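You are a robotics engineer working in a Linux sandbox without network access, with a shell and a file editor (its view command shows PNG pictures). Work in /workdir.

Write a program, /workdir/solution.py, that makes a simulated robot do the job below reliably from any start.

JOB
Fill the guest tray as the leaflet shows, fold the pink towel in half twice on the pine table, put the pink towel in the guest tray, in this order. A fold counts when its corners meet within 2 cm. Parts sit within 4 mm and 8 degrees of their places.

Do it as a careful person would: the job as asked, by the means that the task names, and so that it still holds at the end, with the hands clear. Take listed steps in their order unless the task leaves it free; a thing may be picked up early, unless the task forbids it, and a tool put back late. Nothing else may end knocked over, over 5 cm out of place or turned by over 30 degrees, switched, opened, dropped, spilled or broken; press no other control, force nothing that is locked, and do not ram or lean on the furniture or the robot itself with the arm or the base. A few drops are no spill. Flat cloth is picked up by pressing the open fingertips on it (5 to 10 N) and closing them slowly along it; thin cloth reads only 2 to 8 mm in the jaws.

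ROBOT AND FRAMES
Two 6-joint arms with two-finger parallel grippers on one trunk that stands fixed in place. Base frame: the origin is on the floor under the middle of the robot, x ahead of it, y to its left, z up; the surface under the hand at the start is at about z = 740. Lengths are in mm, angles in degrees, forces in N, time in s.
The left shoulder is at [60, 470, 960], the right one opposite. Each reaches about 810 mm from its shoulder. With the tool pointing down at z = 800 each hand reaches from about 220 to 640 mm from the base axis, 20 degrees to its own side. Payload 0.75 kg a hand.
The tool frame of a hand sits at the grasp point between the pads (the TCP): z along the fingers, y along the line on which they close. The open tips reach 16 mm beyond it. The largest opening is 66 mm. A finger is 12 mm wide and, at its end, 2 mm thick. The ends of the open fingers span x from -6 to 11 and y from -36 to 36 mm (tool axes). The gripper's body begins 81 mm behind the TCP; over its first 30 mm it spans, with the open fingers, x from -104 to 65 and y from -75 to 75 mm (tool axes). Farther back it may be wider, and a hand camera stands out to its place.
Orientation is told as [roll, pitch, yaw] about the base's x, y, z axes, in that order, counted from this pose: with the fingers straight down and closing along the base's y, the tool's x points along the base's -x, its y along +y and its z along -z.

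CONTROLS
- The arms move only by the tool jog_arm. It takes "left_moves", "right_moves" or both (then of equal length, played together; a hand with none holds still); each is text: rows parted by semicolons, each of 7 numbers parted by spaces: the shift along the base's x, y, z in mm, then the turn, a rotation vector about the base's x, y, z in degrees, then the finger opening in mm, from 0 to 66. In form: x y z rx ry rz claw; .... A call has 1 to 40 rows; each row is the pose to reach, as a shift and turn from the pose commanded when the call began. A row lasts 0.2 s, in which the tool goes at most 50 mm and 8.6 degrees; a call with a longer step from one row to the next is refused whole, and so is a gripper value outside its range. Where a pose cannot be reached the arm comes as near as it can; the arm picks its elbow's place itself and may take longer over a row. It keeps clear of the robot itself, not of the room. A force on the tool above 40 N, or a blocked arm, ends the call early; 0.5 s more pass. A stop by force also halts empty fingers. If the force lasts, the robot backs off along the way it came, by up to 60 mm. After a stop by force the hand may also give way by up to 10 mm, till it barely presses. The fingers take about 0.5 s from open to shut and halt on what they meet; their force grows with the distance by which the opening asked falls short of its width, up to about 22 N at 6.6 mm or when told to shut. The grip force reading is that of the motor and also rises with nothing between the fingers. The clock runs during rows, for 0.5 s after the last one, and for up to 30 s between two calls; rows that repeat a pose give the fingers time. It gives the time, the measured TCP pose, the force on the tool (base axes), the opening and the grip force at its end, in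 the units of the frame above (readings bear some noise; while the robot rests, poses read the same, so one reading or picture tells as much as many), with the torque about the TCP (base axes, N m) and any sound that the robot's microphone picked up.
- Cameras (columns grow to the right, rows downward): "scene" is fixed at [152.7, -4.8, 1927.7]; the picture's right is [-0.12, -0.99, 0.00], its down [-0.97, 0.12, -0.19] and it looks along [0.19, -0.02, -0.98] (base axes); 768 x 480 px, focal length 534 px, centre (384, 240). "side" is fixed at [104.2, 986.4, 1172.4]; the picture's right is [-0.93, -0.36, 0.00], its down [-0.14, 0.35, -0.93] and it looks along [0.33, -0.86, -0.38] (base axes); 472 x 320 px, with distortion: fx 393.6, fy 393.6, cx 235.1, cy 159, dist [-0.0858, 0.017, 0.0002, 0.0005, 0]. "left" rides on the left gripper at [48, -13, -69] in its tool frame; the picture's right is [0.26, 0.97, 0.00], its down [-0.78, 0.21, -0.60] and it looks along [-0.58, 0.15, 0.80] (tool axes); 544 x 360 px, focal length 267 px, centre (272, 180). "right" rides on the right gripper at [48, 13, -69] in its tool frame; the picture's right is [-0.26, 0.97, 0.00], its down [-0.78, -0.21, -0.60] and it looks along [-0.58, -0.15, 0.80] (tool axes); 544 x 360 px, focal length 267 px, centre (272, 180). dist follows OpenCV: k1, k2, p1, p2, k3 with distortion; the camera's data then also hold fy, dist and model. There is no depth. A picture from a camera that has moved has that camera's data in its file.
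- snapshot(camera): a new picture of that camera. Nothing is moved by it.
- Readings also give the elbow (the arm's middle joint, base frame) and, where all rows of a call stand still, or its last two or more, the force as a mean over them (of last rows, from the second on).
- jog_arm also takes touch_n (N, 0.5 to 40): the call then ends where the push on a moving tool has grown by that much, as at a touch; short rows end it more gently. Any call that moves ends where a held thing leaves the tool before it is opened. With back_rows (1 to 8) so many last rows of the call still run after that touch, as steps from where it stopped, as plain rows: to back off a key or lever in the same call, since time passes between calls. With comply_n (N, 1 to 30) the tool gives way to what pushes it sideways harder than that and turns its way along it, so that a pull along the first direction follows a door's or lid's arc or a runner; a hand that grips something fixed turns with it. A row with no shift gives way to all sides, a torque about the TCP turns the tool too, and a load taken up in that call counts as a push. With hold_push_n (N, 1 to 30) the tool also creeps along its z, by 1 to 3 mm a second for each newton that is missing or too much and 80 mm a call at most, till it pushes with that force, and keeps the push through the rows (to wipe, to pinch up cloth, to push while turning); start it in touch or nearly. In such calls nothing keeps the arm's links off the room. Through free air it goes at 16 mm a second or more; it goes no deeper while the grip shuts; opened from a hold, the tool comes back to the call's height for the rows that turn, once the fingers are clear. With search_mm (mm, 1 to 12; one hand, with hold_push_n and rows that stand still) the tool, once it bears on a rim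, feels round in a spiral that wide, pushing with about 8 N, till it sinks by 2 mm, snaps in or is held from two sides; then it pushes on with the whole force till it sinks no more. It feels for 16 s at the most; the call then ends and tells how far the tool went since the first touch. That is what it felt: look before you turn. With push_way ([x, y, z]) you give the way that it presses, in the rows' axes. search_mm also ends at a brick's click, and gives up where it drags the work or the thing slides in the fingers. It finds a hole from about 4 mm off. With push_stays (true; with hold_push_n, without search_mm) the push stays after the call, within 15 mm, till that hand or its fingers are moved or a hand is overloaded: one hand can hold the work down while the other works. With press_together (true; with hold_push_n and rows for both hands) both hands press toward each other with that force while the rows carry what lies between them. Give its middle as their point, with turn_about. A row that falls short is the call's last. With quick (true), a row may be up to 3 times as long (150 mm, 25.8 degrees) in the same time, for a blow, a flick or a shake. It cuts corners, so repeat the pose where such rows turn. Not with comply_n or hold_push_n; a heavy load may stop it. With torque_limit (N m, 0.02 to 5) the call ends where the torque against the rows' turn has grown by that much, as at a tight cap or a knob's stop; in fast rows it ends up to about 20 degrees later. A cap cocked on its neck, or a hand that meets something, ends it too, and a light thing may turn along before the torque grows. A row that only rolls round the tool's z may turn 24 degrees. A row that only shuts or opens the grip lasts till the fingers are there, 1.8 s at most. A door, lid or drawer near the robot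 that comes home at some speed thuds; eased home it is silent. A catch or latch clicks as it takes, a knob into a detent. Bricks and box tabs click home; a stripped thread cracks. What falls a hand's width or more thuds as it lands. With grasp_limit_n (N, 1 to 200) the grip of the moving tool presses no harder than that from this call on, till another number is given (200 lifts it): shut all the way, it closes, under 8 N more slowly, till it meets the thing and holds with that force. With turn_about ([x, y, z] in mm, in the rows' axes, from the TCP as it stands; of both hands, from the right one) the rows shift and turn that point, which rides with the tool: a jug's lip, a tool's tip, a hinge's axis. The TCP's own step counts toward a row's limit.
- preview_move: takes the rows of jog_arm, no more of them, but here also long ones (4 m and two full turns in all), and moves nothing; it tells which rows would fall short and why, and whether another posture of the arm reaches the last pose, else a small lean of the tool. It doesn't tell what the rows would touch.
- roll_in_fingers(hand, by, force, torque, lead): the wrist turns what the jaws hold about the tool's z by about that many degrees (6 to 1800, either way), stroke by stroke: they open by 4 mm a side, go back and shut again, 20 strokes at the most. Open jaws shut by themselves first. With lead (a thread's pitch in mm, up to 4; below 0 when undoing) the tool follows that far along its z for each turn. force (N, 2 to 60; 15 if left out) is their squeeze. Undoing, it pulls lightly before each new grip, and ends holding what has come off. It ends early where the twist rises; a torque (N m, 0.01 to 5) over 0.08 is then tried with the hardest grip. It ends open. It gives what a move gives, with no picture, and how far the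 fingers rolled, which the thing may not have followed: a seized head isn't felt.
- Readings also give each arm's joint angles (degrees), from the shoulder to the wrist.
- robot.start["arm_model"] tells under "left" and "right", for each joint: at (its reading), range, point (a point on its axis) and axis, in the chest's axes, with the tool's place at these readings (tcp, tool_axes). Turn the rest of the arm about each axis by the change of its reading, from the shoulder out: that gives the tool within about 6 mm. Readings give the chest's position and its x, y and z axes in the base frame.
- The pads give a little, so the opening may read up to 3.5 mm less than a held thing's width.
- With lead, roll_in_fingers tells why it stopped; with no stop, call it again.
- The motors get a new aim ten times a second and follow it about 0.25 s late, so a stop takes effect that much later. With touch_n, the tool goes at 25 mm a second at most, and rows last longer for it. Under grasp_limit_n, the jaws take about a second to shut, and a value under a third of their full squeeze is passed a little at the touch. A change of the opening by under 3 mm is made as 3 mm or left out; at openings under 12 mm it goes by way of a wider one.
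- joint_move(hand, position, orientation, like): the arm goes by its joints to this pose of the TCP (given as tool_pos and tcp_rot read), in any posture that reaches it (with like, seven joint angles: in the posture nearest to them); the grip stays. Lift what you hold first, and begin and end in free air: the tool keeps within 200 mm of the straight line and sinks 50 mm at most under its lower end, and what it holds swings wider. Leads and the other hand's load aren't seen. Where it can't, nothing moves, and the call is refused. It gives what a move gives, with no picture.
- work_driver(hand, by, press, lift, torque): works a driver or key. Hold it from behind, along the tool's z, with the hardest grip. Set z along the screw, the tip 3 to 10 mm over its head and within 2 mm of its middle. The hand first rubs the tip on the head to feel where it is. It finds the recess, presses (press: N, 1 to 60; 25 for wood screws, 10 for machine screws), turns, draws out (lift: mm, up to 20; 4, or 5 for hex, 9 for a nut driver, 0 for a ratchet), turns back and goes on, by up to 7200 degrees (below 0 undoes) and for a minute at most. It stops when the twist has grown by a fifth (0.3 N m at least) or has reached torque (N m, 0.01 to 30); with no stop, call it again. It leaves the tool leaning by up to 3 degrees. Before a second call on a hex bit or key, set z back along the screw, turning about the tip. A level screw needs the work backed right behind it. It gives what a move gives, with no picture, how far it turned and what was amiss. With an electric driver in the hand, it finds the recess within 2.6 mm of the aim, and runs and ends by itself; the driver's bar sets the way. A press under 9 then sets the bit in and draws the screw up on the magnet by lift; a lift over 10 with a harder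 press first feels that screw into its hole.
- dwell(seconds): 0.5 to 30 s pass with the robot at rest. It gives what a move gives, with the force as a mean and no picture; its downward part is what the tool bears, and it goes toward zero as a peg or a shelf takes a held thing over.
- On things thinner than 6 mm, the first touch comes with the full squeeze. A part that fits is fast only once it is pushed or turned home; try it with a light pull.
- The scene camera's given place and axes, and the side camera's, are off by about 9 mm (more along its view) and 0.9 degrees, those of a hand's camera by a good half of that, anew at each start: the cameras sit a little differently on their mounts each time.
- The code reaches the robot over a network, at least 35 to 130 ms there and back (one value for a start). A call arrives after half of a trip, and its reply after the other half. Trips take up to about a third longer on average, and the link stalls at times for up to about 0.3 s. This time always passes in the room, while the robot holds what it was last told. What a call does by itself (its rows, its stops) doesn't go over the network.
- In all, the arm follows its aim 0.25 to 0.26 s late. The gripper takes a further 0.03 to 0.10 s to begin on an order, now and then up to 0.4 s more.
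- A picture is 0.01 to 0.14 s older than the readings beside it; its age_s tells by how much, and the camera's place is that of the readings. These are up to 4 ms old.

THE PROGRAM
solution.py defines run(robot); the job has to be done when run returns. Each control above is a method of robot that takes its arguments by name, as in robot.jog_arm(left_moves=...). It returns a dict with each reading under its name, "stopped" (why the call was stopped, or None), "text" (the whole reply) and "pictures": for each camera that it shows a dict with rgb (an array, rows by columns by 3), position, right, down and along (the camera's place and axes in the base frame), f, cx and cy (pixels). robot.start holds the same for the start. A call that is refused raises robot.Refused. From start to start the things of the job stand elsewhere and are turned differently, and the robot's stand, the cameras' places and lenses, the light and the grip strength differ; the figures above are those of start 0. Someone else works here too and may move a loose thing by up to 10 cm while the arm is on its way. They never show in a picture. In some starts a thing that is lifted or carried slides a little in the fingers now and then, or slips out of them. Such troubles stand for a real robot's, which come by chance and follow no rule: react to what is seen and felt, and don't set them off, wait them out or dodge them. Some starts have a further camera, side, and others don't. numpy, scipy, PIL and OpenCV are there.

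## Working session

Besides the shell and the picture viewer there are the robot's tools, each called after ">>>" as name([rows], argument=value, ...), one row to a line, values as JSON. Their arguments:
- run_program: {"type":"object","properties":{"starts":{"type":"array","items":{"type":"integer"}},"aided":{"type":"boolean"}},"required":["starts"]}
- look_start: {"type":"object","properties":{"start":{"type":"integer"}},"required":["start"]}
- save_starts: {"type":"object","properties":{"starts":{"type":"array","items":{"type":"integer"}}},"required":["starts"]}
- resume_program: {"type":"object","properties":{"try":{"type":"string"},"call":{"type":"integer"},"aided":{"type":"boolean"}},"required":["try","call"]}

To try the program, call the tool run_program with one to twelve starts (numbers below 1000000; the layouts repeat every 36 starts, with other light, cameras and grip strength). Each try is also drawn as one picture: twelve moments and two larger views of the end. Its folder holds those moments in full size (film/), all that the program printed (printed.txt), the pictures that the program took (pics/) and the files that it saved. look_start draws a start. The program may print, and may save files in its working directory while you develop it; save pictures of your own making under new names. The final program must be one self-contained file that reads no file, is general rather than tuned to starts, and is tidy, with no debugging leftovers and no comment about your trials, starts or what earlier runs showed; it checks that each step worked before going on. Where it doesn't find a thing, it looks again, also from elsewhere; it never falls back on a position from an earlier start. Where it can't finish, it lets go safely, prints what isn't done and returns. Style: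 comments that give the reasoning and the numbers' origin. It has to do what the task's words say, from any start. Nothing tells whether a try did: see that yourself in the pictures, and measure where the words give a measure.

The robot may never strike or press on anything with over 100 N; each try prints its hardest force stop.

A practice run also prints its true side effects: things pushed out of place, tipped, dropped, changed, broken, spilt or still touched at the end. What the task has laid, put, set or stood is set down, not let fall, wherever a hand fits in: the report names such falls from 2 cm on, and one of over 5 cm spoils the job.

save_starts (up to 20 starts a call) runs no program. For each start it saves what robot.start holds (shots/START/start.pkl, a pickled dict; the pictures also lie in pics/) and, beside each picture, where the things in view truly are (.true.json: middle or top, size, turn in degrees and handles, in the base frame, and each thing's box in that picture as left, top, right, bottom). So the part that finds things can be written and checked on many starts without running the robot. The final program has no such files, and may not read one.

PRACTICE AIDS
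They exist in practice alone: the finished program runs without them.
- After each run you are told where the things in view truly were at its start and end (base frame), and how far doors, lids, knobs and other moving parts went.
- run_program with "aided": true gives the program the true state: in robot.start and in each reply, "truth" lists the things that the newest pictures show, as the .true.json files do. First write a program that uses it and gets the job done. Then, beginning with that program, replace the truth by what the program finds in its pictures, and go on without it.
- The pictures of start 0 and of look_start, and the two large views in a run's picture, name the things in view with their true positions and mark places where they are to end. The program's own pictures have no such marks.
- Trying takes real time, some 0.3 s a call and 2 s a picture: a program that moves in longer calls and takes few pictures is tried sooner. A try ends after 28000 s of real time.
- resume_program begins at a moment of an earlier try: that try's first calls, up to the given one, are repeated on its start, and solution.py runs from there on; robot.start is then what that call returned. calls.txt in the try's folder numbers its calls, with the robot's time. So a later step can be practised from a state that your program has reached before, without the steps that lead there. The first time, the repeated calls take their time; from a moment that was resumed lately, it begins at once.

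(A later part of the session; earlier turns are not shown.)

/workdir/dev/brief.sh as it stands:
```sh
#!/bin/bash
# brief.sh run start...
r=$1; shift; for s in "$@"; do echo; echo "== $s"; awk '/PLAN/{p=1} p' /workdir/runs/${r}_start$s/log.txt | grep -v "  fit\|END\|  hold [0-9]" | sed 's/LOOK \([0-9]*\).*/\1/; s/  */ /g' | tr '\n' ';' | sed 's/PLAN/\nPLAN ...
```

```bash
cd /workdir && cat src/50_parts.py
```

```text
# --------------------------------------------------------------------------
# Filling the tray
# --------------------------------------------------------------------------

# The leaflet's order. For each part: its width in the jaws, and the height at
# which the pads take it, so that the tips stay over the rim of its seat.
PARTS = {"soap dish": (56, 16), "guest soap": (40, 20), "tumbler": (56, 62),
         "guest shampoo": (30, 48), "guest lotion": (30, 48)}
OBLONG = ("soap dish", "guest soap")
PAD = np.array([2.5, 0.0, 10.0])         # the middle of the pads' ends, in tool axes
DISH_FLOOR, DISH_WALL = 4.0, 3.2
# Spreads, in tool axes, of a thing just gripped and of one that may have slid or swung.
GRIPPED, SLID = (1, 0.7, 0.7, 0.7, 1, 1.5), (6, 1, 8, 2, 12, 3)


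class Grasp:
    """A way to take a thing: the tool's pose in the thing's frame."""

    def __init__(self, cost, point, axes, width, opening):
        self.cost, self.point, self.width, self.opening = cost, np.array(point, float), width, opening
        self.local = (self.point - axes @ PAD, axes)

    def tool(self, pose):
        return compose(pose, self.local)


class Filler:
    """Brings the parts to their seats. Only the right hand reaches the tray,
    so the left one sets a part down between the arms for it."""

    def __init__(self, table):
        self.table, self.rig, self.world = table, table.rig, table.world

    def seat(self, thing):
        """The thing that this one sits in, its pose there, and the seat's depth."""
        if thing.name == "guest soap":
            dish = self.table.things["soap dish"]
            return dish, compose(dish.pose(), (DISH_FLOOR * UP, np.eye(3))), 20 - DISH_FLOOR
        tray = self.table.tray
        return tray, compose(tray.pose(), (np.array([*POCKETS[thing.name][0], POCKET_Z]), np.eye(3))), BOARD_Z - POCKET_Z

    def is_seated(self, thing):
        p, axes = relative(self.seat(thing)[1], thing.pose())
        askew = abs(wrap(heading(axes[:, 0]), 180)) if thing.name in OBLONG else 0
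        return norm(p[:2]) < 3 and abs(p[2]) < 3.5 and askew < 6 and axes[2, 2] > np.cos(np.radians(4))

    def grasps(self, thing, final):
        """The ways to take a thing. For the seat they must be neat; for a
        handover an oblong thing may be taken askew, and the dish by a wall."""
        width, height = PARTS[thing.name]
        ways = [(0, turn, [0, 0, height], width, min(OPEN, width + 26))
                for turn in (range(0, 360, 180) if thing.name in OBLONG else range(0, 360, 15))]
        if not final and thing.name == "guest soap":
            ways = [(abs(askew), turn + askew, [0, 0, 14], width, OPEN) for turn in (0, 180) for askew in range(-30, 31, 10)]
        if not final and thing.name == "soap dish":
            for turn, askew, side in itertools.product(range(0, 360, 90), range(-30, 31, 15), (-1, 1)):
                wall = toward(turn + 90) * side * (np.array([42.5, 28, 0]) - DISH_WALL / 2)
                ways.append((40 + abs(askew), turn + askew, wall + 16 * UP, DISH_WALL, 28))
        for (cost, turn, point, width, opening), tilt in itertools.product(ways, range(-16, 33 if final else 49, 8)):
            yield Grasp(cost + 0.5 * abs(tilt - 3), point, tool_axes(turn, tilt), width, opening)

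    def strain(self, hand, pose, opening, heights):
        """The cost of a tool pose: a twisted wrist, a stretched arm and things
        close by all count. It is infinite where the pose cannot be had."""
        if not (hand.can_reach(*pose) and hand.can_reach(*raised(pose, 50))):
            return np.inf
        q, points = hand.joints(*pose), gripper_points(hand, opening)
        blocked = [self.table.clearance(points, pose, level) < 3 for level in heights]
        if blocked[0]:
            return np.inf
        return 0.08 * abs(q[5]) + 0.1 * abs(q[3]) + 1.5 * max(0, 55 - q[2]) + 15 * sum(blocked)

    def surroundings(self, thing, seated):
        """Height maps with wider and wider margins. At its seat the fingers
        go in beside the walls, for which the heights in PARTS allow."""
        without = [thing, self.table.tray, self.seat(thing)[0]] if seated else [thing]
        return [self.table.heights(without, margin) for margin in (4, 8, 16, 28)]

    def turns(self, thing, pose):
        """The poses that are as good as this one."""
        return [(pose[0], pose[1] @ rot_z(turn)) for turn in range(0, 360, 180 if thing.name in OBLONG else 15)]

    def transfer(self, hand, thing, start, here, targets, there, final):
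        """The cheapest way for a hand to take a thing from the pose `start`
        to one of the (cost, pose) targets: its cost, the grasp and the target."""
        best, onward = (np.inf, None, None), {}
        costs = [(grasp.cost + self.strain(hand, grasp.tool(start), grasp.opening, here), grasp)
                 for grasp in self.grasps(thing, final)]
        for cost, grasp in sorted(costs, key=lambda pair: pair[0]):
            if cost + min([np.inf] + [more for more, _ in targets]) >= best[0]:
                break
            # How a round thing is put down depends on the tool's lean alone.
            key = grasp if thing.name in OBLONG else round(grasp.local[1][2, 0], 2)
            if key not in onward:
                onward[key] = min(((more + self.strain(hand, grasp.tool(pose), grasp.width + 10, there), pose)
                                   for more, target in targets for pose in self.turns(thing, target)), key=lambda pair: pair[0])
            if cost + onward[key][0] < best[0]:
                best = (cost + onward[key][0], grasp, onward[key][1])
        return best

    def plan(self, thing):
        """The next move for this thing: the hand, what it takes, its grasp, and
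        where it sets that down, which is None for the seat."""
        left, right = self.rig.hands
        seat = self.seat(thing)[1]
        at_seat, around = self.surroundings(thing, True), self.surroundings(thing, False)
        here = at_seat if norm(thing.place - seat[0]) < 25 else around
        cost, grasp, _ = self.transfer(right, thing, thing.pose(), here, [(0, seat)], at_seat, True)
        if cost < 90:
            return right, thing, grasp, None
        plans = [(cost, right, grasp, None)]
        spots = [(place, rot_z(right.bearing(place) + turn)) for place in self.free_spots(thing, (left, right), 45)
                 for turn in ((-40, 0, 40) if thing.name in OBLONG else (0,))]
        spots = [(self.transfer(right, thing, spot, around, [(20, seat)], at_seat, True)[0], spot) for spot in spots]
        plans += [(cost, hand, grasp, spot) for hand in (left, right)
                  for cost, grasp, spot in [self.transfer(hand, thing, thing.pose(), here, spots, around, False)]]
        cost, hand, grasp, spot = min(plans, key=lambda plan: plan[0])
        if cost < np.inf:
            return hand, thing, grasp, spot
        # Another part is in the way: the nearest one is moved to where there is room.
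        loose = [other for other in map(self.table.things.get, PARTS)
                 if other is not thing and other.local is not None and not self.is_seated(other)]
        for other in sorted(loose, key=lambda other: norm(other.place - thing.place)):
            around = self.surroundings(other, False)
            for hand in (left, right):
                spots = [(0, (place, other.local[1])) for place in self.free_spots(other, (hand,), 110)]
                cost, grasp, spot = self.transfer(hand, other, other.pose(), around, spots, around, False)
                if cost < np.inf and norm(other.place - thing.place) < 220:
                    return hand, other, grasp, spot
        raise Failed("no way was found to take it to the tray")

    def free_spots(self, thing, hands, wanted):
        """Some places on the bare table that these hands reach, if possible with so much room."""
        table = self.table
        room = CELL * ndimage.distance_transform_edt(table.top & (table.heights([thing], 0) == TABLE_Z))
        room -= np.linalg.norm(thing.solid[:, :2], axis=1).max()
        cost = np.where(room < 8, np.inf, 2 * np.maximum(wanted - room, 0))
        for hand in hands:
            # The upright tool reaches 570 mm, a leaning one 690.
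            away = np.linalg.norm(GROUND[..., :2] - hand.shoulder[:2], axis=-1)
            cost += np.where((away > 690) | (away < 260), np.inf, np.maximum(away - 530, 0))
        spots = []
        while len(spots) < 5 and cost.min() < np.inf:
            spots.append(GROUND[np.unravel_index(cost.argmin(), cost.shape)])
            cost[np.linalg.norm(GROUND - spots[-1], axis=-1) < 40] = np.inf
        return spots

    def glance(self, hand, thing=None):
        """Look with this hand and fit all that stands about, but for `thing`."""
        view = self.world.look(hand.name)
        fitted = [other for other in self.table.things.values()
                  if other is not thing and other.local is not None and not other.holder
                  and self.world.fit(view, other, least=0.12 if other is self.table.tray else 0.35)]
        return view, fitted

    def pick(self, hand, thing, grasp):
        """Close in on the thing, looking at each stage, and lift it."""
        rig, world = self.rig, self.world
        planned = thing.place
        over = thing.solid[:, 2].max() - grasp.point[2] + 8
        self.table.travel({hand: (*raised(grasp.tool(thing.pose()), over + 60), grasp.opening)})
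        for height in (over + 8, 0, None):
            view, _ = self.glance(hand, thing)
            if not world.fit(view, thing) and not world.find(view, thing, thing.place):
                raise Failed("the %s is not where it was" % thing.name)
            if norm(thing.place - planned) > 25:
                raise Failed("the %s has been moved" % thing.name)
            pose = grasp.tool(thing.pose())
            if height is not None:
                if height == 0:
                    rig.settle({hand: raised(pose, over + 8)}, 1.5)
                rig.move({hand: [raised(pose, height)]}, 18)
        rig.settle({hand: pose}, 1.2, 2)
        rig.expect({hand: pose})
        # Gently up to the thing, then with the full force.
        rig.play({hand: [(*hand.pose(), opening) for opening in (*np.linspace(hand.opening, grasp.width - 2, 4)[1:], 0)]})
        if not max(1.5, grasp.width - 4.5) < hand.width < 1.3 * grasp.width + 3:
            raise Failed("the fingers missed the %s" % thing.name)
        # The jaws have centred it between them and, unless they stay wide, squared it to them.
        p, axes = relative(hand.pose(), thing.pose())
        taken = p + axes @ grasp.point
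        if thing.name in OBLONG and hand.width < grasp.width + 1.5:
            up = axes[:, 2]
            axes = rot_vec(wrap(heading(axes.T @ [0, 1, 0]), 90) * up) @ axes
        thing.local, thing.holder = (taken * [1, 0, 1] - axes @ grasp.point, axes), hand
        world.doubt(thing, GRIPPED)
        self.gripped = (hand.width, thing.local)
        rig.move({hand: [raised(hand.pose(), 20)]}, 10)
        self.check_hold(world.look(hand.name), thing)

    def check_hold(self, view, thing):
        """Make sure that the thing is still held, and fit it; a slide is allowed
        for only if it does not fit as it was. Returns whether it was seen."""
        hand, world = thing.holder, self.world
        width, first = self.gripped
        if self.rig.stopped or hand.width < max(1.5, width - 6):
            raise Failed("the %s has slipped out" % thing.name)
        for spread in (None, SLID):
            if spread:
                world.doubt(thing, spread)
            if world.fit(view, thing, 0.7):
                log('   hold',hand.width,relative(first,thing.local)[0],turn_between(first[1],thing.local[1]))
                return True
        log('   hold unseen',hand.width)
        return False

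    def carrying(self, thing, target):
        """The tool pose that brings the held thing to the target pose."""
        return compose(target, inverse(thing.local))

    def let_go(self, hand, thing, opening, fall=0.0):
        """Open where the thing stands, rise clear of it, and see it stand."""
        thing.local, thing.holder = (thing.place - fall * UP, rot_z(thing.yaw)), None
        opening = min(OPEN, hand.width + opening)
        self.rig.grip({hand: opening})
        while fall and hand.width < opening - 2.5 and fall < 15:
            # The fingers are up against the dish's walls and would lift it along.
            log('   blocked',hand.width)
            self.rig.grip({hand: 0})
            self.rig.move({hand: [raised(hand.pose(), 3)]})
            self.rig.grip({hand: opening})
            fall += 3
        rise = thing.place[2] + thing.solid[:, 2].max() - hand.place[2] + TIP
        self.rig.move({hand: [raised(hand.pose(), max(rise, 0) + 25)]}, 12)
        z, spread = self.world.footing(thing.place)
        if z == TABLE_Z:
            thing.local = (at_height(thing.place, z), thing.local[1])
        self.world.doubt(thing, np.minimum(spread, (3, 3, 2, 1, 1, 3)))
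        self.world.fit(self.glance(hand, thing)[0], thing)

    def set_down(self, hand, thing, spot):
        self.table.travel({hand: raised(self.carrying(thing, spot), 18)}, 12, 28)
        self.check_hold(self.glance(hand)[0], thing)
        self.rig.move({hand: [raised(self.carrying(thing, spot), height) for height in (6, -3)]}, 6, free=False)
        self.let_go(hand, thing, 24)

    def insert(self, hand, thing):
        """Steer the thing over its seat by the hand's camera, which shows both, and lower it in."""
        rig, world = self.rig, self.world
        base, seat, depth = self.seat(thing)
        heights = self.surroundings(thing, True)
        turn = np.argmin([self.strain(hand, self.carrying(thing, pose), hand.width + 10, heights) for pose in self.turns(thing, seat)])

        def over(height, aside=0):
            p, axes = self.turns(thing, self.seat(thing)[1])[turn]
            return self.carrying(thing, (p + aside + height * UP, axes))

        def look():
            view, fitted = self.glance(hand)
            if not self.check_hold(view, thing):
                raise Failed("the %s does not show in the hand" % thing.name)
            return fitted

        self.table.travel({hand: over(max(depth + 8, 32))}, 12, 28)
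        if self.table.tray not in look():
            raise Failed("the tray is not where it was")
        for aside in [np.zeros(3)] * 2 + [2.0 * toward(angle) for angle in (180, 0, 60, 240, 120, 300)]:
            rig.move({hand: [over(depth + 3, aside)]}, 10)
            look()
            rig.settle({hand: over(depth + 2, aside)}, 0.6)
            log('   above',relative(self.seat(thing)[1],thing.pose())[0])
            # The fingers don't fit in beside the soap: it is let go with their tips just over the dish's rim.
            tips = compose(thing.pose(), inverse(thing.local))[0][2] - TIP - thing.place[2]
            fall = max(0.0, depth + 2.5 - tips) if thing.name == "guest soap" else 0.0
            rig.move({hand: [over(fall or -1.5, aside)]}, 3, free=False)
            look()
            log('   down',relative(self.seat(thing)[1],thing.pose())[0],fall)
            if thing.place[2] - self.seat(thing)[1][0][2] < fall + 3:
                break
        else:
            raise Failed("the %s does not go into its seat" % thing.name)
        if fall:
            rig.settle({hand: over(fall)}, 1.0, 2)
        self.let_go(hand, thing, 10, fall)
        log('   released',relative(self.seat(thing)[1],thing.pose())[0])

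    def recover(self):
        """After a mishap: lower what is still held onto what is below it, and open."""
        for thing in self.table.things.values():
            hand = thing.holder
            if hand:
                z, spread = self.world.footing(thing.place)
                if hand.width > max(1.5, self.gripped[0] - 6):
                    self.rig.move({hand: [self.carrying(thing, (at_height(thing.place, z), rot_z(thing.yaw)))]}, 8, free=False)
                thing.local, thing.holder = (at_height(thing.place, z), rot_z(thing.yaw)), None
                self.world.doubt(thing, spread)
        for hand in self.rig.hands:
            if hand.opening == 0:
                self.rig.grip({hand: min(OPEN, hand.width + 12)})

    def bring(self, thing):
        trouble = "it keeps being moved"
        for _ in range(10):
            view = self.table.overview()
            for other in self.table.things.values():
                self.table.follow(view, other)
            if thing.local is not None and self.is_seated(thing):
                return
            try:
                if thing.local is None:
                    raise Failed("it is not to be seen")
                hand, taken, grasp, spot = self.plan(thing)
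                log('PLAN',taken.name,hand.name,'tilt %.0f'%np.degrees(np.arccos(-grasp.local[1][2,2])),'w',grasp.width,'spot',spot and spot[0])
                self.pick(hand, taken, grasp)
                if spot:
                    self.set_down(hand, taken, spot)
                else:
                    self.insert(hand, thing)
            except Failed as failure:
                trouble = str(failure)
                log('FAILED',trouble)
                self.recover()
        raise Failed("the %s is not in its place: %s" % (thing.name, trouble))

    def fill(self):
        for name in PARTS:
            self.bring(self.table.things[name])
```

```bash
cd /workdir && dev/brief.sh 013 0 2 3
```

```text
== 0

PLAN soap dish left tilt 0 w 56 spot [264. -40. 740.];18;
PLAN soap dish right tilt 8 w 56 spot None;24; above [-1.8 0.3 8.4];25; down [0.3 0.4 0.3] 0.0;26; released [0.8 0.6 0. ];28;
PLAN guest soap left tilt 0 w 40 spot [260. -48. 740.];35;
PLAN guest soap right tilt 0 w 40 spot None;41; above [ 1.5 -2.6 18.3];42; down [ 1. -3. 4.4] 4.336535661952553; blocked 43.5;43; released [-1.6 2. -0.2];45;
PLAN tumbler left tilt 0 w 56 spot [264. -4. 740.];52;
PLAN tumbler right tilt 0 w 56 spot None;57;FAILED the tray is not where it was;59;
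PLAN guest shampoo left tilt 0 w 30 spot [256. 16. 740.];66;
PLAN guest shampoo right tilt 0 w 30 spot None;72; above [-0.1 1.4 9.2];73; down [-1.8 1.1 0.6] 0.0;74; released [-1.6 0.2 0.8];76;
PLAN guest lotion left tilt 0 w 30 spot [256. 16. 740.];83;
PLAN guest lotion right tilt 32 w 30 spot None;88;FAILED the tray is not where it was;89;
PLAN guest lotion right tilt 8 w 30 spot None;90;FAILED the guest lotion is not where it was;91;
PLAN guest lotion right tilt 8 w 30 spot None;92;FAILED the guest lotion is not where it was;93;
PLAN guest lotion right tilt 8 w 30 spot None;94;FAILED the guest lotion is not where it was;95;
PLAN guest lotion right tilt 8 w 30 spot None;96;FAILED the guest lotion is not where it was;97;
PLAN guest lotion right tilt 8 w 30 spot None;98;FAILED the guest lotion is not where it was;99;
PLAN guest lotion right tilt 8 w 30 spot None;100;FAILED the guest lotion is not where it was;101;
PLAN guest lotion right tilt 8 w 30 spot None;102;FAILED the guest lotion is not where it was;103;
PLAN guest lotion right tilt 8 w 30 spot None;104;FAILED the guest lotion is not where it was;FAILED the guest lotion is not in its place: the guest lotion is not where it was;

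== 2

PLAN soap dish left tilt 0 w 56 spot [288. 68. 740.];16; hold unseen 55.2;18;
PLAN soap dish right tilt 8 w 56 spot None;24; above [-0.9 0.2 8. ];25; down [3.1 1.4 2.8] 0.0;26; released [4.4 1.5 2.4];27;
PLAN soap dish right tilt 0 w 56 spot None;33; above [0.9 0.5 8.1];34; down [-0.5 0.2 -0.5] 0.0;35; released [-0.1 0.2 -0.9];37;
PLAN guest soap left tilt 0 w 40 spot [284. 56. 740.];39;FAILED the guest soap is not where it was;40;
PLAN guest soap left tilt 0 w 40 spot [284. 56. 740.];44;STOP stopped in row 6 (left hand): the held thing left the tool; the commanded pose is now the measured one;FAILED stopped in row 6 (left hand): the held thing left the tool; the commanded pose is now the measured one;45;
PLAN guest soap left tilt 0 w 40 spot [284. 56. 740.];52;
PLAN guest soap right tilt 8 w 40 spot None;58; above [-1.5 -2.2 19.1];59; down [ 4.5 -2.7 3.3] 3.282104990795574; blocked 43.0;60; released [ 0.7 -2.2 -0.2];62;
PLAN tumbler left tilt 0 w 56 spot [268. -24. 740.];69;
PLAN tumbler right tilt 0 w 56 spot None;75; above [-7.1 -1.5 7.4];76; down [0.7 1.4 1.8] 0.0;77; released [0.9 0.8 2.3];79;
PLAN guest lotion left tilt 24 w 30 spot [332. 224. 740.];84;FAILED the guest lotion has slipped out;85;
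PLAN guest shampoo left tilt 40 w 30 spot [260. -60. 740.];86;FAILED the guest shampoo is not where it was;87;
PLAN guest shampoo left tilt 40 w 30 spot [260. -60. 740.];92; hold unseen 28.8;94;
PLAN guest shampoo right tilt 0 w 30 spot None;100; above [-8.7 3.1 6.5];101; down [6.7 4.3 7.6] 0.0;102; above [-7. -0.2 5.2];103; down [3.2 1.5 2.3] 0.0;104; released [0.8 0.9 1.4];106;
PLAN guest lotion left tilt 0 w 30 spot [260. -20. 740.];110;FAILED the guest lotion has slipped out;111;
PLAN guest lotion left tilt 0 w 30 spot [260. -20. 740.];116;FAILED the guest lotion has slipped out;117;
PLAN guest lotion right tilt 8 w 30 spot None;122;FAILED the tray is not where it was;123;
PLAN guest lotion right tilt 16 w 30 spot None;124;FAILED the guest lotion is not where it was;125;
PLAN guest lotion right tilt 16 w 30 spot None;126;FAILED the guest lotion has been moved;127;
PLAN guest lotion right tilt 8 w 30 spot None;128;FAILED the guest lotion is not where it was;129;
PLAN guest lotion right tilt 16 w 30 spot None;130;FAILED the guest lotion is not where it was;131;
PLAN guest lotion right tilt 16 w 30 spot None;132;FAILED the guest lotion is not where it was;133;
PLAN guest lotion right tilt 16 w 30 spot None;134;FAILED the guest lotion is not where it was;135;
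PLAN guest lotion right tilt 16 w 30 spot None;136;FAILED the guest lotion is not where it was;FAILED the guest lotion is not in its place: the guest lotion is not where it was;

== 3

PLAN soap dish left tilt 16 w 3.2 spot [340. 8. 740.];18;
PLAN soap dish right tilt 0 w 56 spot None;22;STOP stopped in row 1 (right hand): the held thing left the tool; the commanded pose is now the measured one;FAILED stopped in row 1 (right hand): the held thing left the tool; the commanded pose is now the measured one;23;
PLAN soap dish right tilt 0 w 56 spot None;27;FAILED the soap dish has slipped out;28;
PLAN soap dish right tilt 0 w 56 spot None;34; above [0.1 0.2 8.6];35; down [2.1 0.3 4.2] 0.0;36; above [-0.5 -0.2 9.5];37; down [ 2.8 -0.4 4. ] 0.0;38; above [-1.9 0.4 8.8];39; down [-0.9 -0.3 0.5] 0.0;40; released [-0.9 -0.3 0.4];42;
PLAN guest soap left tilt 0 w 40 spot [332. 0. 740.];49;
PLAN guest soap right tilt 0 w 40 spot None;55; above [-0.3 0.2 17.7];56; down [-1.6 0.7 0.4] 3.848757251803704; blocked 43.7;57; released [-3.7 0.9 0.4];58;
PLAN guest soap right tilt 0 w 40 spot None;61;FAILED the fingers missed the guest soap;62;
PLAN guest soap right tilt 0 w 40 spot None;65;FAILED the fingers missed the guest soap;66;
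PLAN guest soap right tilt 0 w 40 spot None;69;FAILED the fingers missed the guest soap;70;
PLAN guest soap right tilt 0 w 40 spot None;73;FAILED the fingers missed the guest soap;74;
PLAN guest soap right tilt 0 w 40 spot None;77;FAILED the fingers missed the guest soap;78;
PLAN guest soap right tilt 0 w 40 spot None;81;FAILED the fingers missed the guest soap;82;
PLAN guest soap right tilt 0 w 40 spot None;85;FAILED the fingers missed the guest soap;86;
PLAN guest soap right tilt 0 w 40 spot None;89;FAILED the fingers missed the guest soap;FAILED the guest soap is not in its place: the fingers missed the guest soap;
```

```bash
cd /workdir && awk '/PLAN tumbler right/{p=1} p' runs/013_start0/log.txt | head -120 | cut -c1-150
```

```text
PLAN tumbler right tilt 0 w 56 spot None
LOOK 53 right t=188.2 call 145
   fit guest shampoo True 67/72/72 chi 6.3 sd 0.29 err [-3.9 -1.2 -0.5] tilt 0.2/0
   fit guest lotion True 33/39/39 chi 2.1 sd 0.33 err [-2.6 -0.9 -0.7] tilt 0.0/0
   fit tumbler True 69/70/70 chi 3.3 sd 0.29 err [-3.3 -1.1 -0.2] tilt 0.0/0
LOOK 54 right t=189.8 call 147
   fit guest shampoo True 83/91/91 chi 1.9 sd 0.26 err [-3.9 -1.2 -0.4] tilt 0.2/0
   fit tumbler True 67/70/70 chi 1.2 sd 0.56 err [-3.3 -1.1 -0.1] tilt 0.1/0
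LOOK 55 right t=193.9 call 152
   fit tumbler True 52/61/81 chi 1.0 sd 0.44 err [-3.3 -1.1 -0. ] tilt 0.1/0
LOOK 56 right t=198.5 call 157
   fit tumbler True 48/52/77 chi 18.7 sd 0.46 err [-2.3 -1.7  0.2] tilt 0.5/0
   hold 53.6 [-0.4  1.3  2.4] [-0.1  0.3 -0.4]
LOOK 57 right t=204.1 call 159
   fit tumbler True 49/51/80 chi 2.8 sd 0.58 err [-3.8 -3.9 -0.6] tilt 0.2/0
   hold 53.6 [-0.4  1.4  2.7] [ 0.1  0.2 -0.2]
FAILED the tray is not where it was
LOOK 58 scene t=209.7 call 163
   fit guest tray True 119/129/255 chi 0.1 sd 0.19 err [-2.1 -1.8 -0.2] yaw 0.1 tilt 0.0/0
   fit soap dish True 42/44/44 chi 2.4 sd 0.33 err [-2.7  0.5 -0.1] yaw 0.2 tilt 0.4/0
   fit guest soap True 52/64/64 chi 5.5 sd 0.25 err [-2.7 -2.1 -1.9] yaw -0.3 tilt 0.2/0
   fit tumbler True 35/35/35 chi 1.8 sd 0.39 err [ 1.5 -1.6 -0.6] tilt 2.1/9
   fit guest shampoo True 28/28/28 chi 0.2 sd 0.34 err [-3.8 -1.2 -0.4] tilt 0.2/0
   fit guest lotion True 24/24/24 chi 0.2 sd 0.29 err [-2.6 -0.9 -0.7] tilt 0.0/0
LOOK 59 scene t=209.7 call 164
   fit guest tray True 119/128/255 chi 0.1 sd 0.18 err [-2.1 -1.8 -0.2] yaw 0.1 tilt 0.0/0
   fit soap dish True 42/44/44 chi 2.1 sd 0.31 err [-2.7  0.4 -0. ] yaw 0.2 tilt 0.4/0
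   fit guest soap True 53/65/65 chi 5.3 sd 0.24 err [-2.7 -2.1 -2. ] yaw -0.2 tilt 0.2/0
   fit tumbler True 34/35/35 chi 1.8 sd 0.37 err [ 0.7 -2.6 -1. ] tilt 3.8/9
   fit guest shampoo True 28/28/28 chi 0.2 sd 0.36 err [-3.8 -1.2 -0.4] tilt 0.2/0
   fit guest lotion True 24/24/24 chi 0.2 sd 0.29 err [-2.6 -0.9 -0.7] tilt 0.0/0
PLAN guest shampoo left tilt 0 w 30 spot [256.  16. 740.]
LOOK 60 left t=215.6 call 166
   fit guest tray False 16/16/29 chi 1.1 sd 0.15 
   fit guest shampoo True 87/87/87 chi 0.4 sd 0.32 err [-3.8 -1.2 -0.4] tilt 0.2/0
LOOK 61 left t=217.2 call 168
   fit guest shampoo True 92/92/92 chi 0.2 sd 0.35 err [-3.8 -1.2 -0.4] tilt 0.2/0
LOOK 62 left t=221.1 call 173
   fit guest shampoo True 88/90/100 chi 0.7 sd 0.55 err [-3.8 -1.2 -0.4] tilt 0.2/0
LOOK 63 left t=225.3 call 178
   fit guest shampoo True 53/53/103 chi 1.0 sd 0.50 err [-3.4 -1.3 -0. ] tilt 0.7/0
   hold 28.5 [-0.   0.5  0.3] [-0.3  0.3  0.2]
LOOK 64 left t=228.5 call 180
   fit guest tray True 26/26/47 chi 1.4 sd 0.08 err [-2.1 -1.8 -0.2] yaw 0.1 tilt 0.0/0
   fit guest shampoo True 52/52/99 chi 0.5 sd 0.46 err [-2.8 -1.6  0.3] tilt 0.6/1
   hold 28.3 [ 0.6  0.3 -3.8] [-0.4 -0.3  0.5]
LOOK 65 left t=232.8 call 184
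   fit guest tray True 41/42/87 chi 2.6 sd 0.17 err [-2.1 -1.8 -0.2] yaw 0.1 tilt 0.0/0
   fit guest shampoo True 88/88/88 chi 0.3 sd 0.34 err [-3.1 -1.4 -0.5] tilt 0.1/0
LOOK 66 scene t=236.9 call 186
   fit guest tray True 119/128/255 chi 0.1 sd 0.18 err [-2.  -1.8 -0.2] yaw 0.1 tilt 0.0/0
   fit soap dish True 43/44/44 chi 1.9 sd 0.33 err [-2.6  0.4  0.1] yaw 0.2 tilt 0.5/0
   fit guest soap True 53/64/64 chi 5.5 sd 0.25 err [-2.6 -2.1 -2. ] yaw -0.2 tilt 0.1/0
   fit tumbler True 34/35/35 chi 1.6 sd 0.33 err [ 0.5 -3.3 -1.5] tilt 4.9/9
   fit guest shampoo True 17/17/17 chi 0.2 sd 0.13 err [-3.2 -1.4 -0.5] tilt 0.1/0
   fit guest lotion True 24/24/24 chi 0.2 sd 0.29 err [-2.3 -1.  -0.7] tilt 0.0/0
PLAN guest shampoo right tilt 0 w 30 spot None
LOOK 67 right t=242.5 call 188
   fit guest lotion True 35/35/35 chi 0.9 sd 0.17 err [-2.3 -1.  -0.7] tilt 0.0/0
   fit guest shampoo True 84/84/84 chi 6.4 sd 0.40 err [-2.9 -1.1 -0.4] tilt 0.0/0
LOOK 68 right t=244.1 call 190
   fit guest shampoo True 90/93/93 chi 1.4 sd 0.48 err [-2.9 -1.1 -0.3] tilt 0.0/0
LOOK 69 right t=248.4 call 195
   fit guest shampoo True 94/98/101 chi 2.8 sd 0.55 err [-2.9 -1.1 -0.2] tilt 0.0/0
LOOK 70 right t=253.5 call 200
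   fit guest shampoo True 53/53/103 chi 4.6 sd 0.31 err [-2.4 -0.8  0.3] tilt 1.2/0
   hold 28.3 [0.4 0.7 0.9] [-0.1  1.2  0. ]
LOOK 71 right t=258.3 call 202
   fit guest tray True 122/124/368 chi 1.2 sd 0.28 err [-2.1 -1.9 -0.3] yaw 0.1 tilt 0.0/0
   fit tumbler True 42/48/70 chi 6.8 sd 0.48 err [-1.3 -0.8  0.3] tilt 5.5/9
   fit guest shampoo True 42/45/103 chi 0.2 sd 0.33 err [-2.2 -2.5 -0.3] tilt 0.7/2
   hold 28.3 [ 0.3 -0.7 -2.2] [-0.   1.5  0.3]
LOOK 72 right t=260.0 call 204
   fit guest tray True 93/93/415 chi 0.4 sd 0.17 err [-2.1 -1.9 -0.3] yaw 0.1 tilt 0.0/0
   fit guest shampoo True 34/36/103 chi 0.2 sd 0.57 err [-3.  -2.6 -0.4] tilt 0.5/1
   hold 28.3 [ 0.2 -0.7 -2.2] [-0.1  1.6  0.7]
   above [-0.1  1.4  9.2]
LOOK 73 right t=264.1 call 209
   fit guest tray True 117/117/499 chi 1.9 sd 0.16 err [-2.1 -2.9 -0.3] yaw 0.1 tilt 0.0/0
   fit guest shampoo True 30/30/103 chi 2.9 sd 0.72 err [-2.1 -2.4  0.8] tilt 0.4/0
   hold 28.3 [ 0.3 -1.  -1.8] [0.  1.6 1. ]
   down [-1.8  1.1  0.6] 0.0
LOOK 74 right t=266.9 call 212
   fit guest tray True 119/120/323 chi 0.5 sd 0.19 err [-2.1 -2.9 -0.3] yaw 0.1 tilt 0.0/0
   fit tumbler True 64/70/70 chi 7.2 sd 0.60 err [-0.5 -2.2  0.7] tilt 6.0/9
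   fit guest shampoo True 65/65/92 chi 0.2 sd 0.42 err [-2.6 -2.1  1. ] tilt 0.1/0
   released [-1.6  0.2  0.8]
LOOK 75 scene t=269.7 call 214
   fit guest tray True 85/95/255 chi 0.2 sd 0.32 err [-2.1 -2.7 -0.3] yaw 0.1 tilt 0.0/0
   fit soap dish True 44/44/44 chi 0.6 sd 0.32 err [-2.7 -0.6 -0. ] yaw 0.2 tilt 0.4/0
   fit guest soap True 44/64/64 chi 3.7 sd 0.41 err [-2.7 -2.  -2.2] yaw -0.2 tilt 0.1/0
   fit tumbler True 30/35/35 chi 4.3 sd 0.32 err [-0.3 -1.8  0.5] tilt 5.9/9
   fit guest shampoo True 23/24/24 chi 2.6 sd 0.43 err [-2.2 -2.   0. ] tilt 0.1/0
   fit guest lotion True 24/24/24 chi 0.2 sd 0.29 err [-2.3 -0.7 -0.8] tilt 0.0/0
LOOK 76 scene t=269.7 call 215
   fit guest tray True 85/95/255 chi 0.2 sd 0.31 err [-2.2 -2.7 -0.3] yaw 0.1 tilt 0.0/0
   fit soap dish True 44/44/44 chi 0.5 sd 0.31 err [-2.8 -0.6  0.1] yaw 0.2 tilt 0.4/0
   fit guest soap True 42/64/64 chi 3.6 sd 0.42 err [-2.6 -2.  -2.2] yaw -0.2 tilt 0.2/0
   fit tumbler True 32/35/35 chi 3.4 sd 0.37 err [-0.3 -1.6  0.4] tilt 5.8/9
   fit guest shampoo True 22/24/24 chi 2.3 sd 0.37 err [-2.2 -1.9 -0.1] tilt 0.2/0
   fit guest lotion True 24/24/24 chi 0.2 sd 0.29 err [-2.4 -0.7 -0.8] tilt 0.0/0
PLAN guest lotion left tilt 0 w 30 spot [256.  16. 740.]
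LOOK 77 left t=276.0 call 217
   fit guest lotion True 86/86/86 chi 0.4 sd 0.40 err [-2.4 -0.6 -0.8] tilt 0.0/0
LOOK 78 left t=277.6 call 219
   fit guest lotion True 93/93/93 chi 0.3 sd 0.41 err [-2.4 -0.6 -0.8] tilt 0.0/0
LOOK 79 left t=279.9 call 222
   fit guest lotion True 97/100/100 chi 0.2 sd 0.61 err [-2.4 -0.6 -0.8] tilt 0.0/0
LOOK 80 left t=284.4 call 227
   fit guest lotion True 48/51/101 chi 0.3 sd 0.42 err [-2.5 -0.4  0.2] tilt 0.4/0
   hold 28.7 [-0.   0.3  0.2] [-0.2  0.1  0.1]
LOOK 81 left t=289.4 call 229
   fit guest tray True 25/25/44 chi 1.1 sd 0.09 err [-2.2 -2.7 -0.3] yaw 0.1 tilt 0.0/0
   fit guest lotion True 47/52/101 chi 2.2 sd 0.39 err [-3.5 -1.4  0.7] tilt 0.7/1
   hold 28.7 [0.  0.3 0. ] [-0.2  0.1  0.2]
LOOK 82 left t=293.6 call 233
   fit guest tray True 43/57/97 chi 21.4 sd 0.36 err [-2.1 -2.7 -0.3] yaw 0.1 tilt 0.0/0
   fit guest lotion True 91/92/92 chi 1.1 sd 0.40 err [-6.2 -1.7 -0.5] tilt 0.0/0
LOOK 83 scene t=297.7 call 235
   fit guest tray True 85/95/255 chi 0.2 sd 0.30 err [-1.9 -2.6 -0.3] yaw 0.0 tilt 0.0/0
```

```bash
cd /workdir && cat dev/pics.py dev/fits.py dev/replay.py; python3 dev/pics.py 013 0 55 56 57 58 72 73
```

```text
# pics.py run start i j k... -> view/a.png (LOOK indices)
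import sys,pickle,cv2,numpy as np,glob
run,s=sys.argv[1:3]; D=pickle.load(open(f'/workdir/runs/{run}_start{s}/log.pkl','rb'))
idx=[k for a in sys.argv[3:] for k in (range(int(a.split('-')[0]),int(a.split('-')[1])+1) if '-' in a else [int(a)])]
ims=[]
for k in idx:
    im=D[k]['pic']['rgb'][...,::-1].copy()
    if im.shape[1]!=544: im=cv2.resize(im,(544,340),interpolation=cv2.INTER_AREA)
    cv2.putText(im,'%d %s w%.1f'%(k,D[k]['cam'],D[k]['width'] or 0),(3,14),0,.5,(0,255,0)); ims.append(im)
cols=3 if len(ims)>4 else 2
M=np.zeros(((len(ims)+cols-1)//cols*360,min(cols,len(ims))*544,3),np.uint8)
for k,i in enumerate(ims): M[k//cols*360:k//cols*360+i.shape[0],k%cols*544:k%cols*544+544]=i
cv2.imwrite('/workdir/view/a.png',M)
# fits.py run start look[:name] ... : draw the last fit at these looks (own solution unless NEW=1)
import sys; exec(open('/workdir/dev/replay.py').read())
run,s=sys.argv[1:3]; want=[(int(a.split(':')[0]),a.split(':')[1]) for a in sys.argv[3:]]; ims={}
def setup(G):
    def f(W,v,t,ok,L):
        for k,n in want:
            if k==len(G['REC'])-1 and t.name.endswith(n):
                m=v.likeness(t.pieces[0].colour); m=np.uint8(np.dstack([np.clip(m if m.max()>0 else m/3+1,0,1)*255]*3))
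                ims[k,n]=[draw(v,L,k=1.4),draw(v,L,cv2.resize(m,None,fx=1.4,fy=1.4),k=1.4)]; print(k,n,ok,L and (L['good'].sum(),L['shown'].sum(),L['chi']))
    G['ONFIT'].append(f)
replay(run,s,max(want)[0],own='NEW' not in os.environ,setup=setup); save('/workdir/view/a.png',sum(ims.values(),[]),2)
# exec this; replay(run,start,upto=look index,own=False) re-runs the program on the recorded replies; returns its globals (G['ONFIT'] hooks via setup)
import os,pickle,glob,types,cv2,numpy as np
class Done(BaseException): pass
def replay(run,s,upto=9999,own=False,setup=None,exp=None):
    os.environ['LOGFILE']='/workdir/view/replay.txt'; d=f'/workdir/runs/{run}_start{s}'
    C=pickle.load(open(d+'/calls.pkl','rb')); G={'__name__':'sol'}
    exec(compile(open(d+'/solution.py' if own else '/workdir/solution.py').read(),'solution.py','exec'),G)
    class R:
        start=C[0][2]; Refused=type('Refused',(Exception,),{}); k=0
        def __getattr__(s,n):
            def f(**kw):
                if n=='snapshot':
                    if len(G['REC'])>upto: raise Done
                    while s.k+1<len(C) and C[s.k+1][0]!=n: s.k+=1; G['TABLE'].rig.note(C[s.k][2])
                elif s.k+1<len(C) and C[s.k+1][0]=='snapshot': return [c for c in C[:s.k+1] if c[0]!='snapshot'][-1][2]
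                s.k+=1
                if s.k>=len(C): raise Done
                if n=='snapshot' and C[s.k][1]!=kw: print('diverged at look',len(G['REC'])); raise Done
                return C[s.k][2]
            return f
    init=G['Table'].__init__
    def keep(self,robot): init(self,robot); G['TABLE']=self
    G['Table'].__init__=keep
    if setup: setup(G)
    try: G['run'](R())
    except Done: pass
    return G
def draw(view,L,im=None,k=1.5):
    if im is None: im=cv2.resize(view.rgb,None,fx=k,fy=k,interpolation=cv2.INTER_CUBIC)
    for u,g,s in zip(L['uv'],L['good'],L['shown']) if L else ():
        cv2.circle(im,tuple(np.int32((u+.5)*k*4-2)),5,(0,255,0) if g else (255,0,0) if s else (0,0,255),-1,cv2.LINE_AA,2)
    return im
def save(f,ims,cols):
    H=max(i.shape[0] for i in ims);W=max(i.shape[1] for i in ims); M=np.zeros(((len(ims)+cols-1)//cols*H,cols*W,3),np.uint8)
    for k,i in enumerate(ims): M[k//cols*H:k//cols*H+i.shape[0],k%cols*W:k%cols*W+i.shape[1]]=i
    cv2.imwrite(f,M[...,::-1])
```

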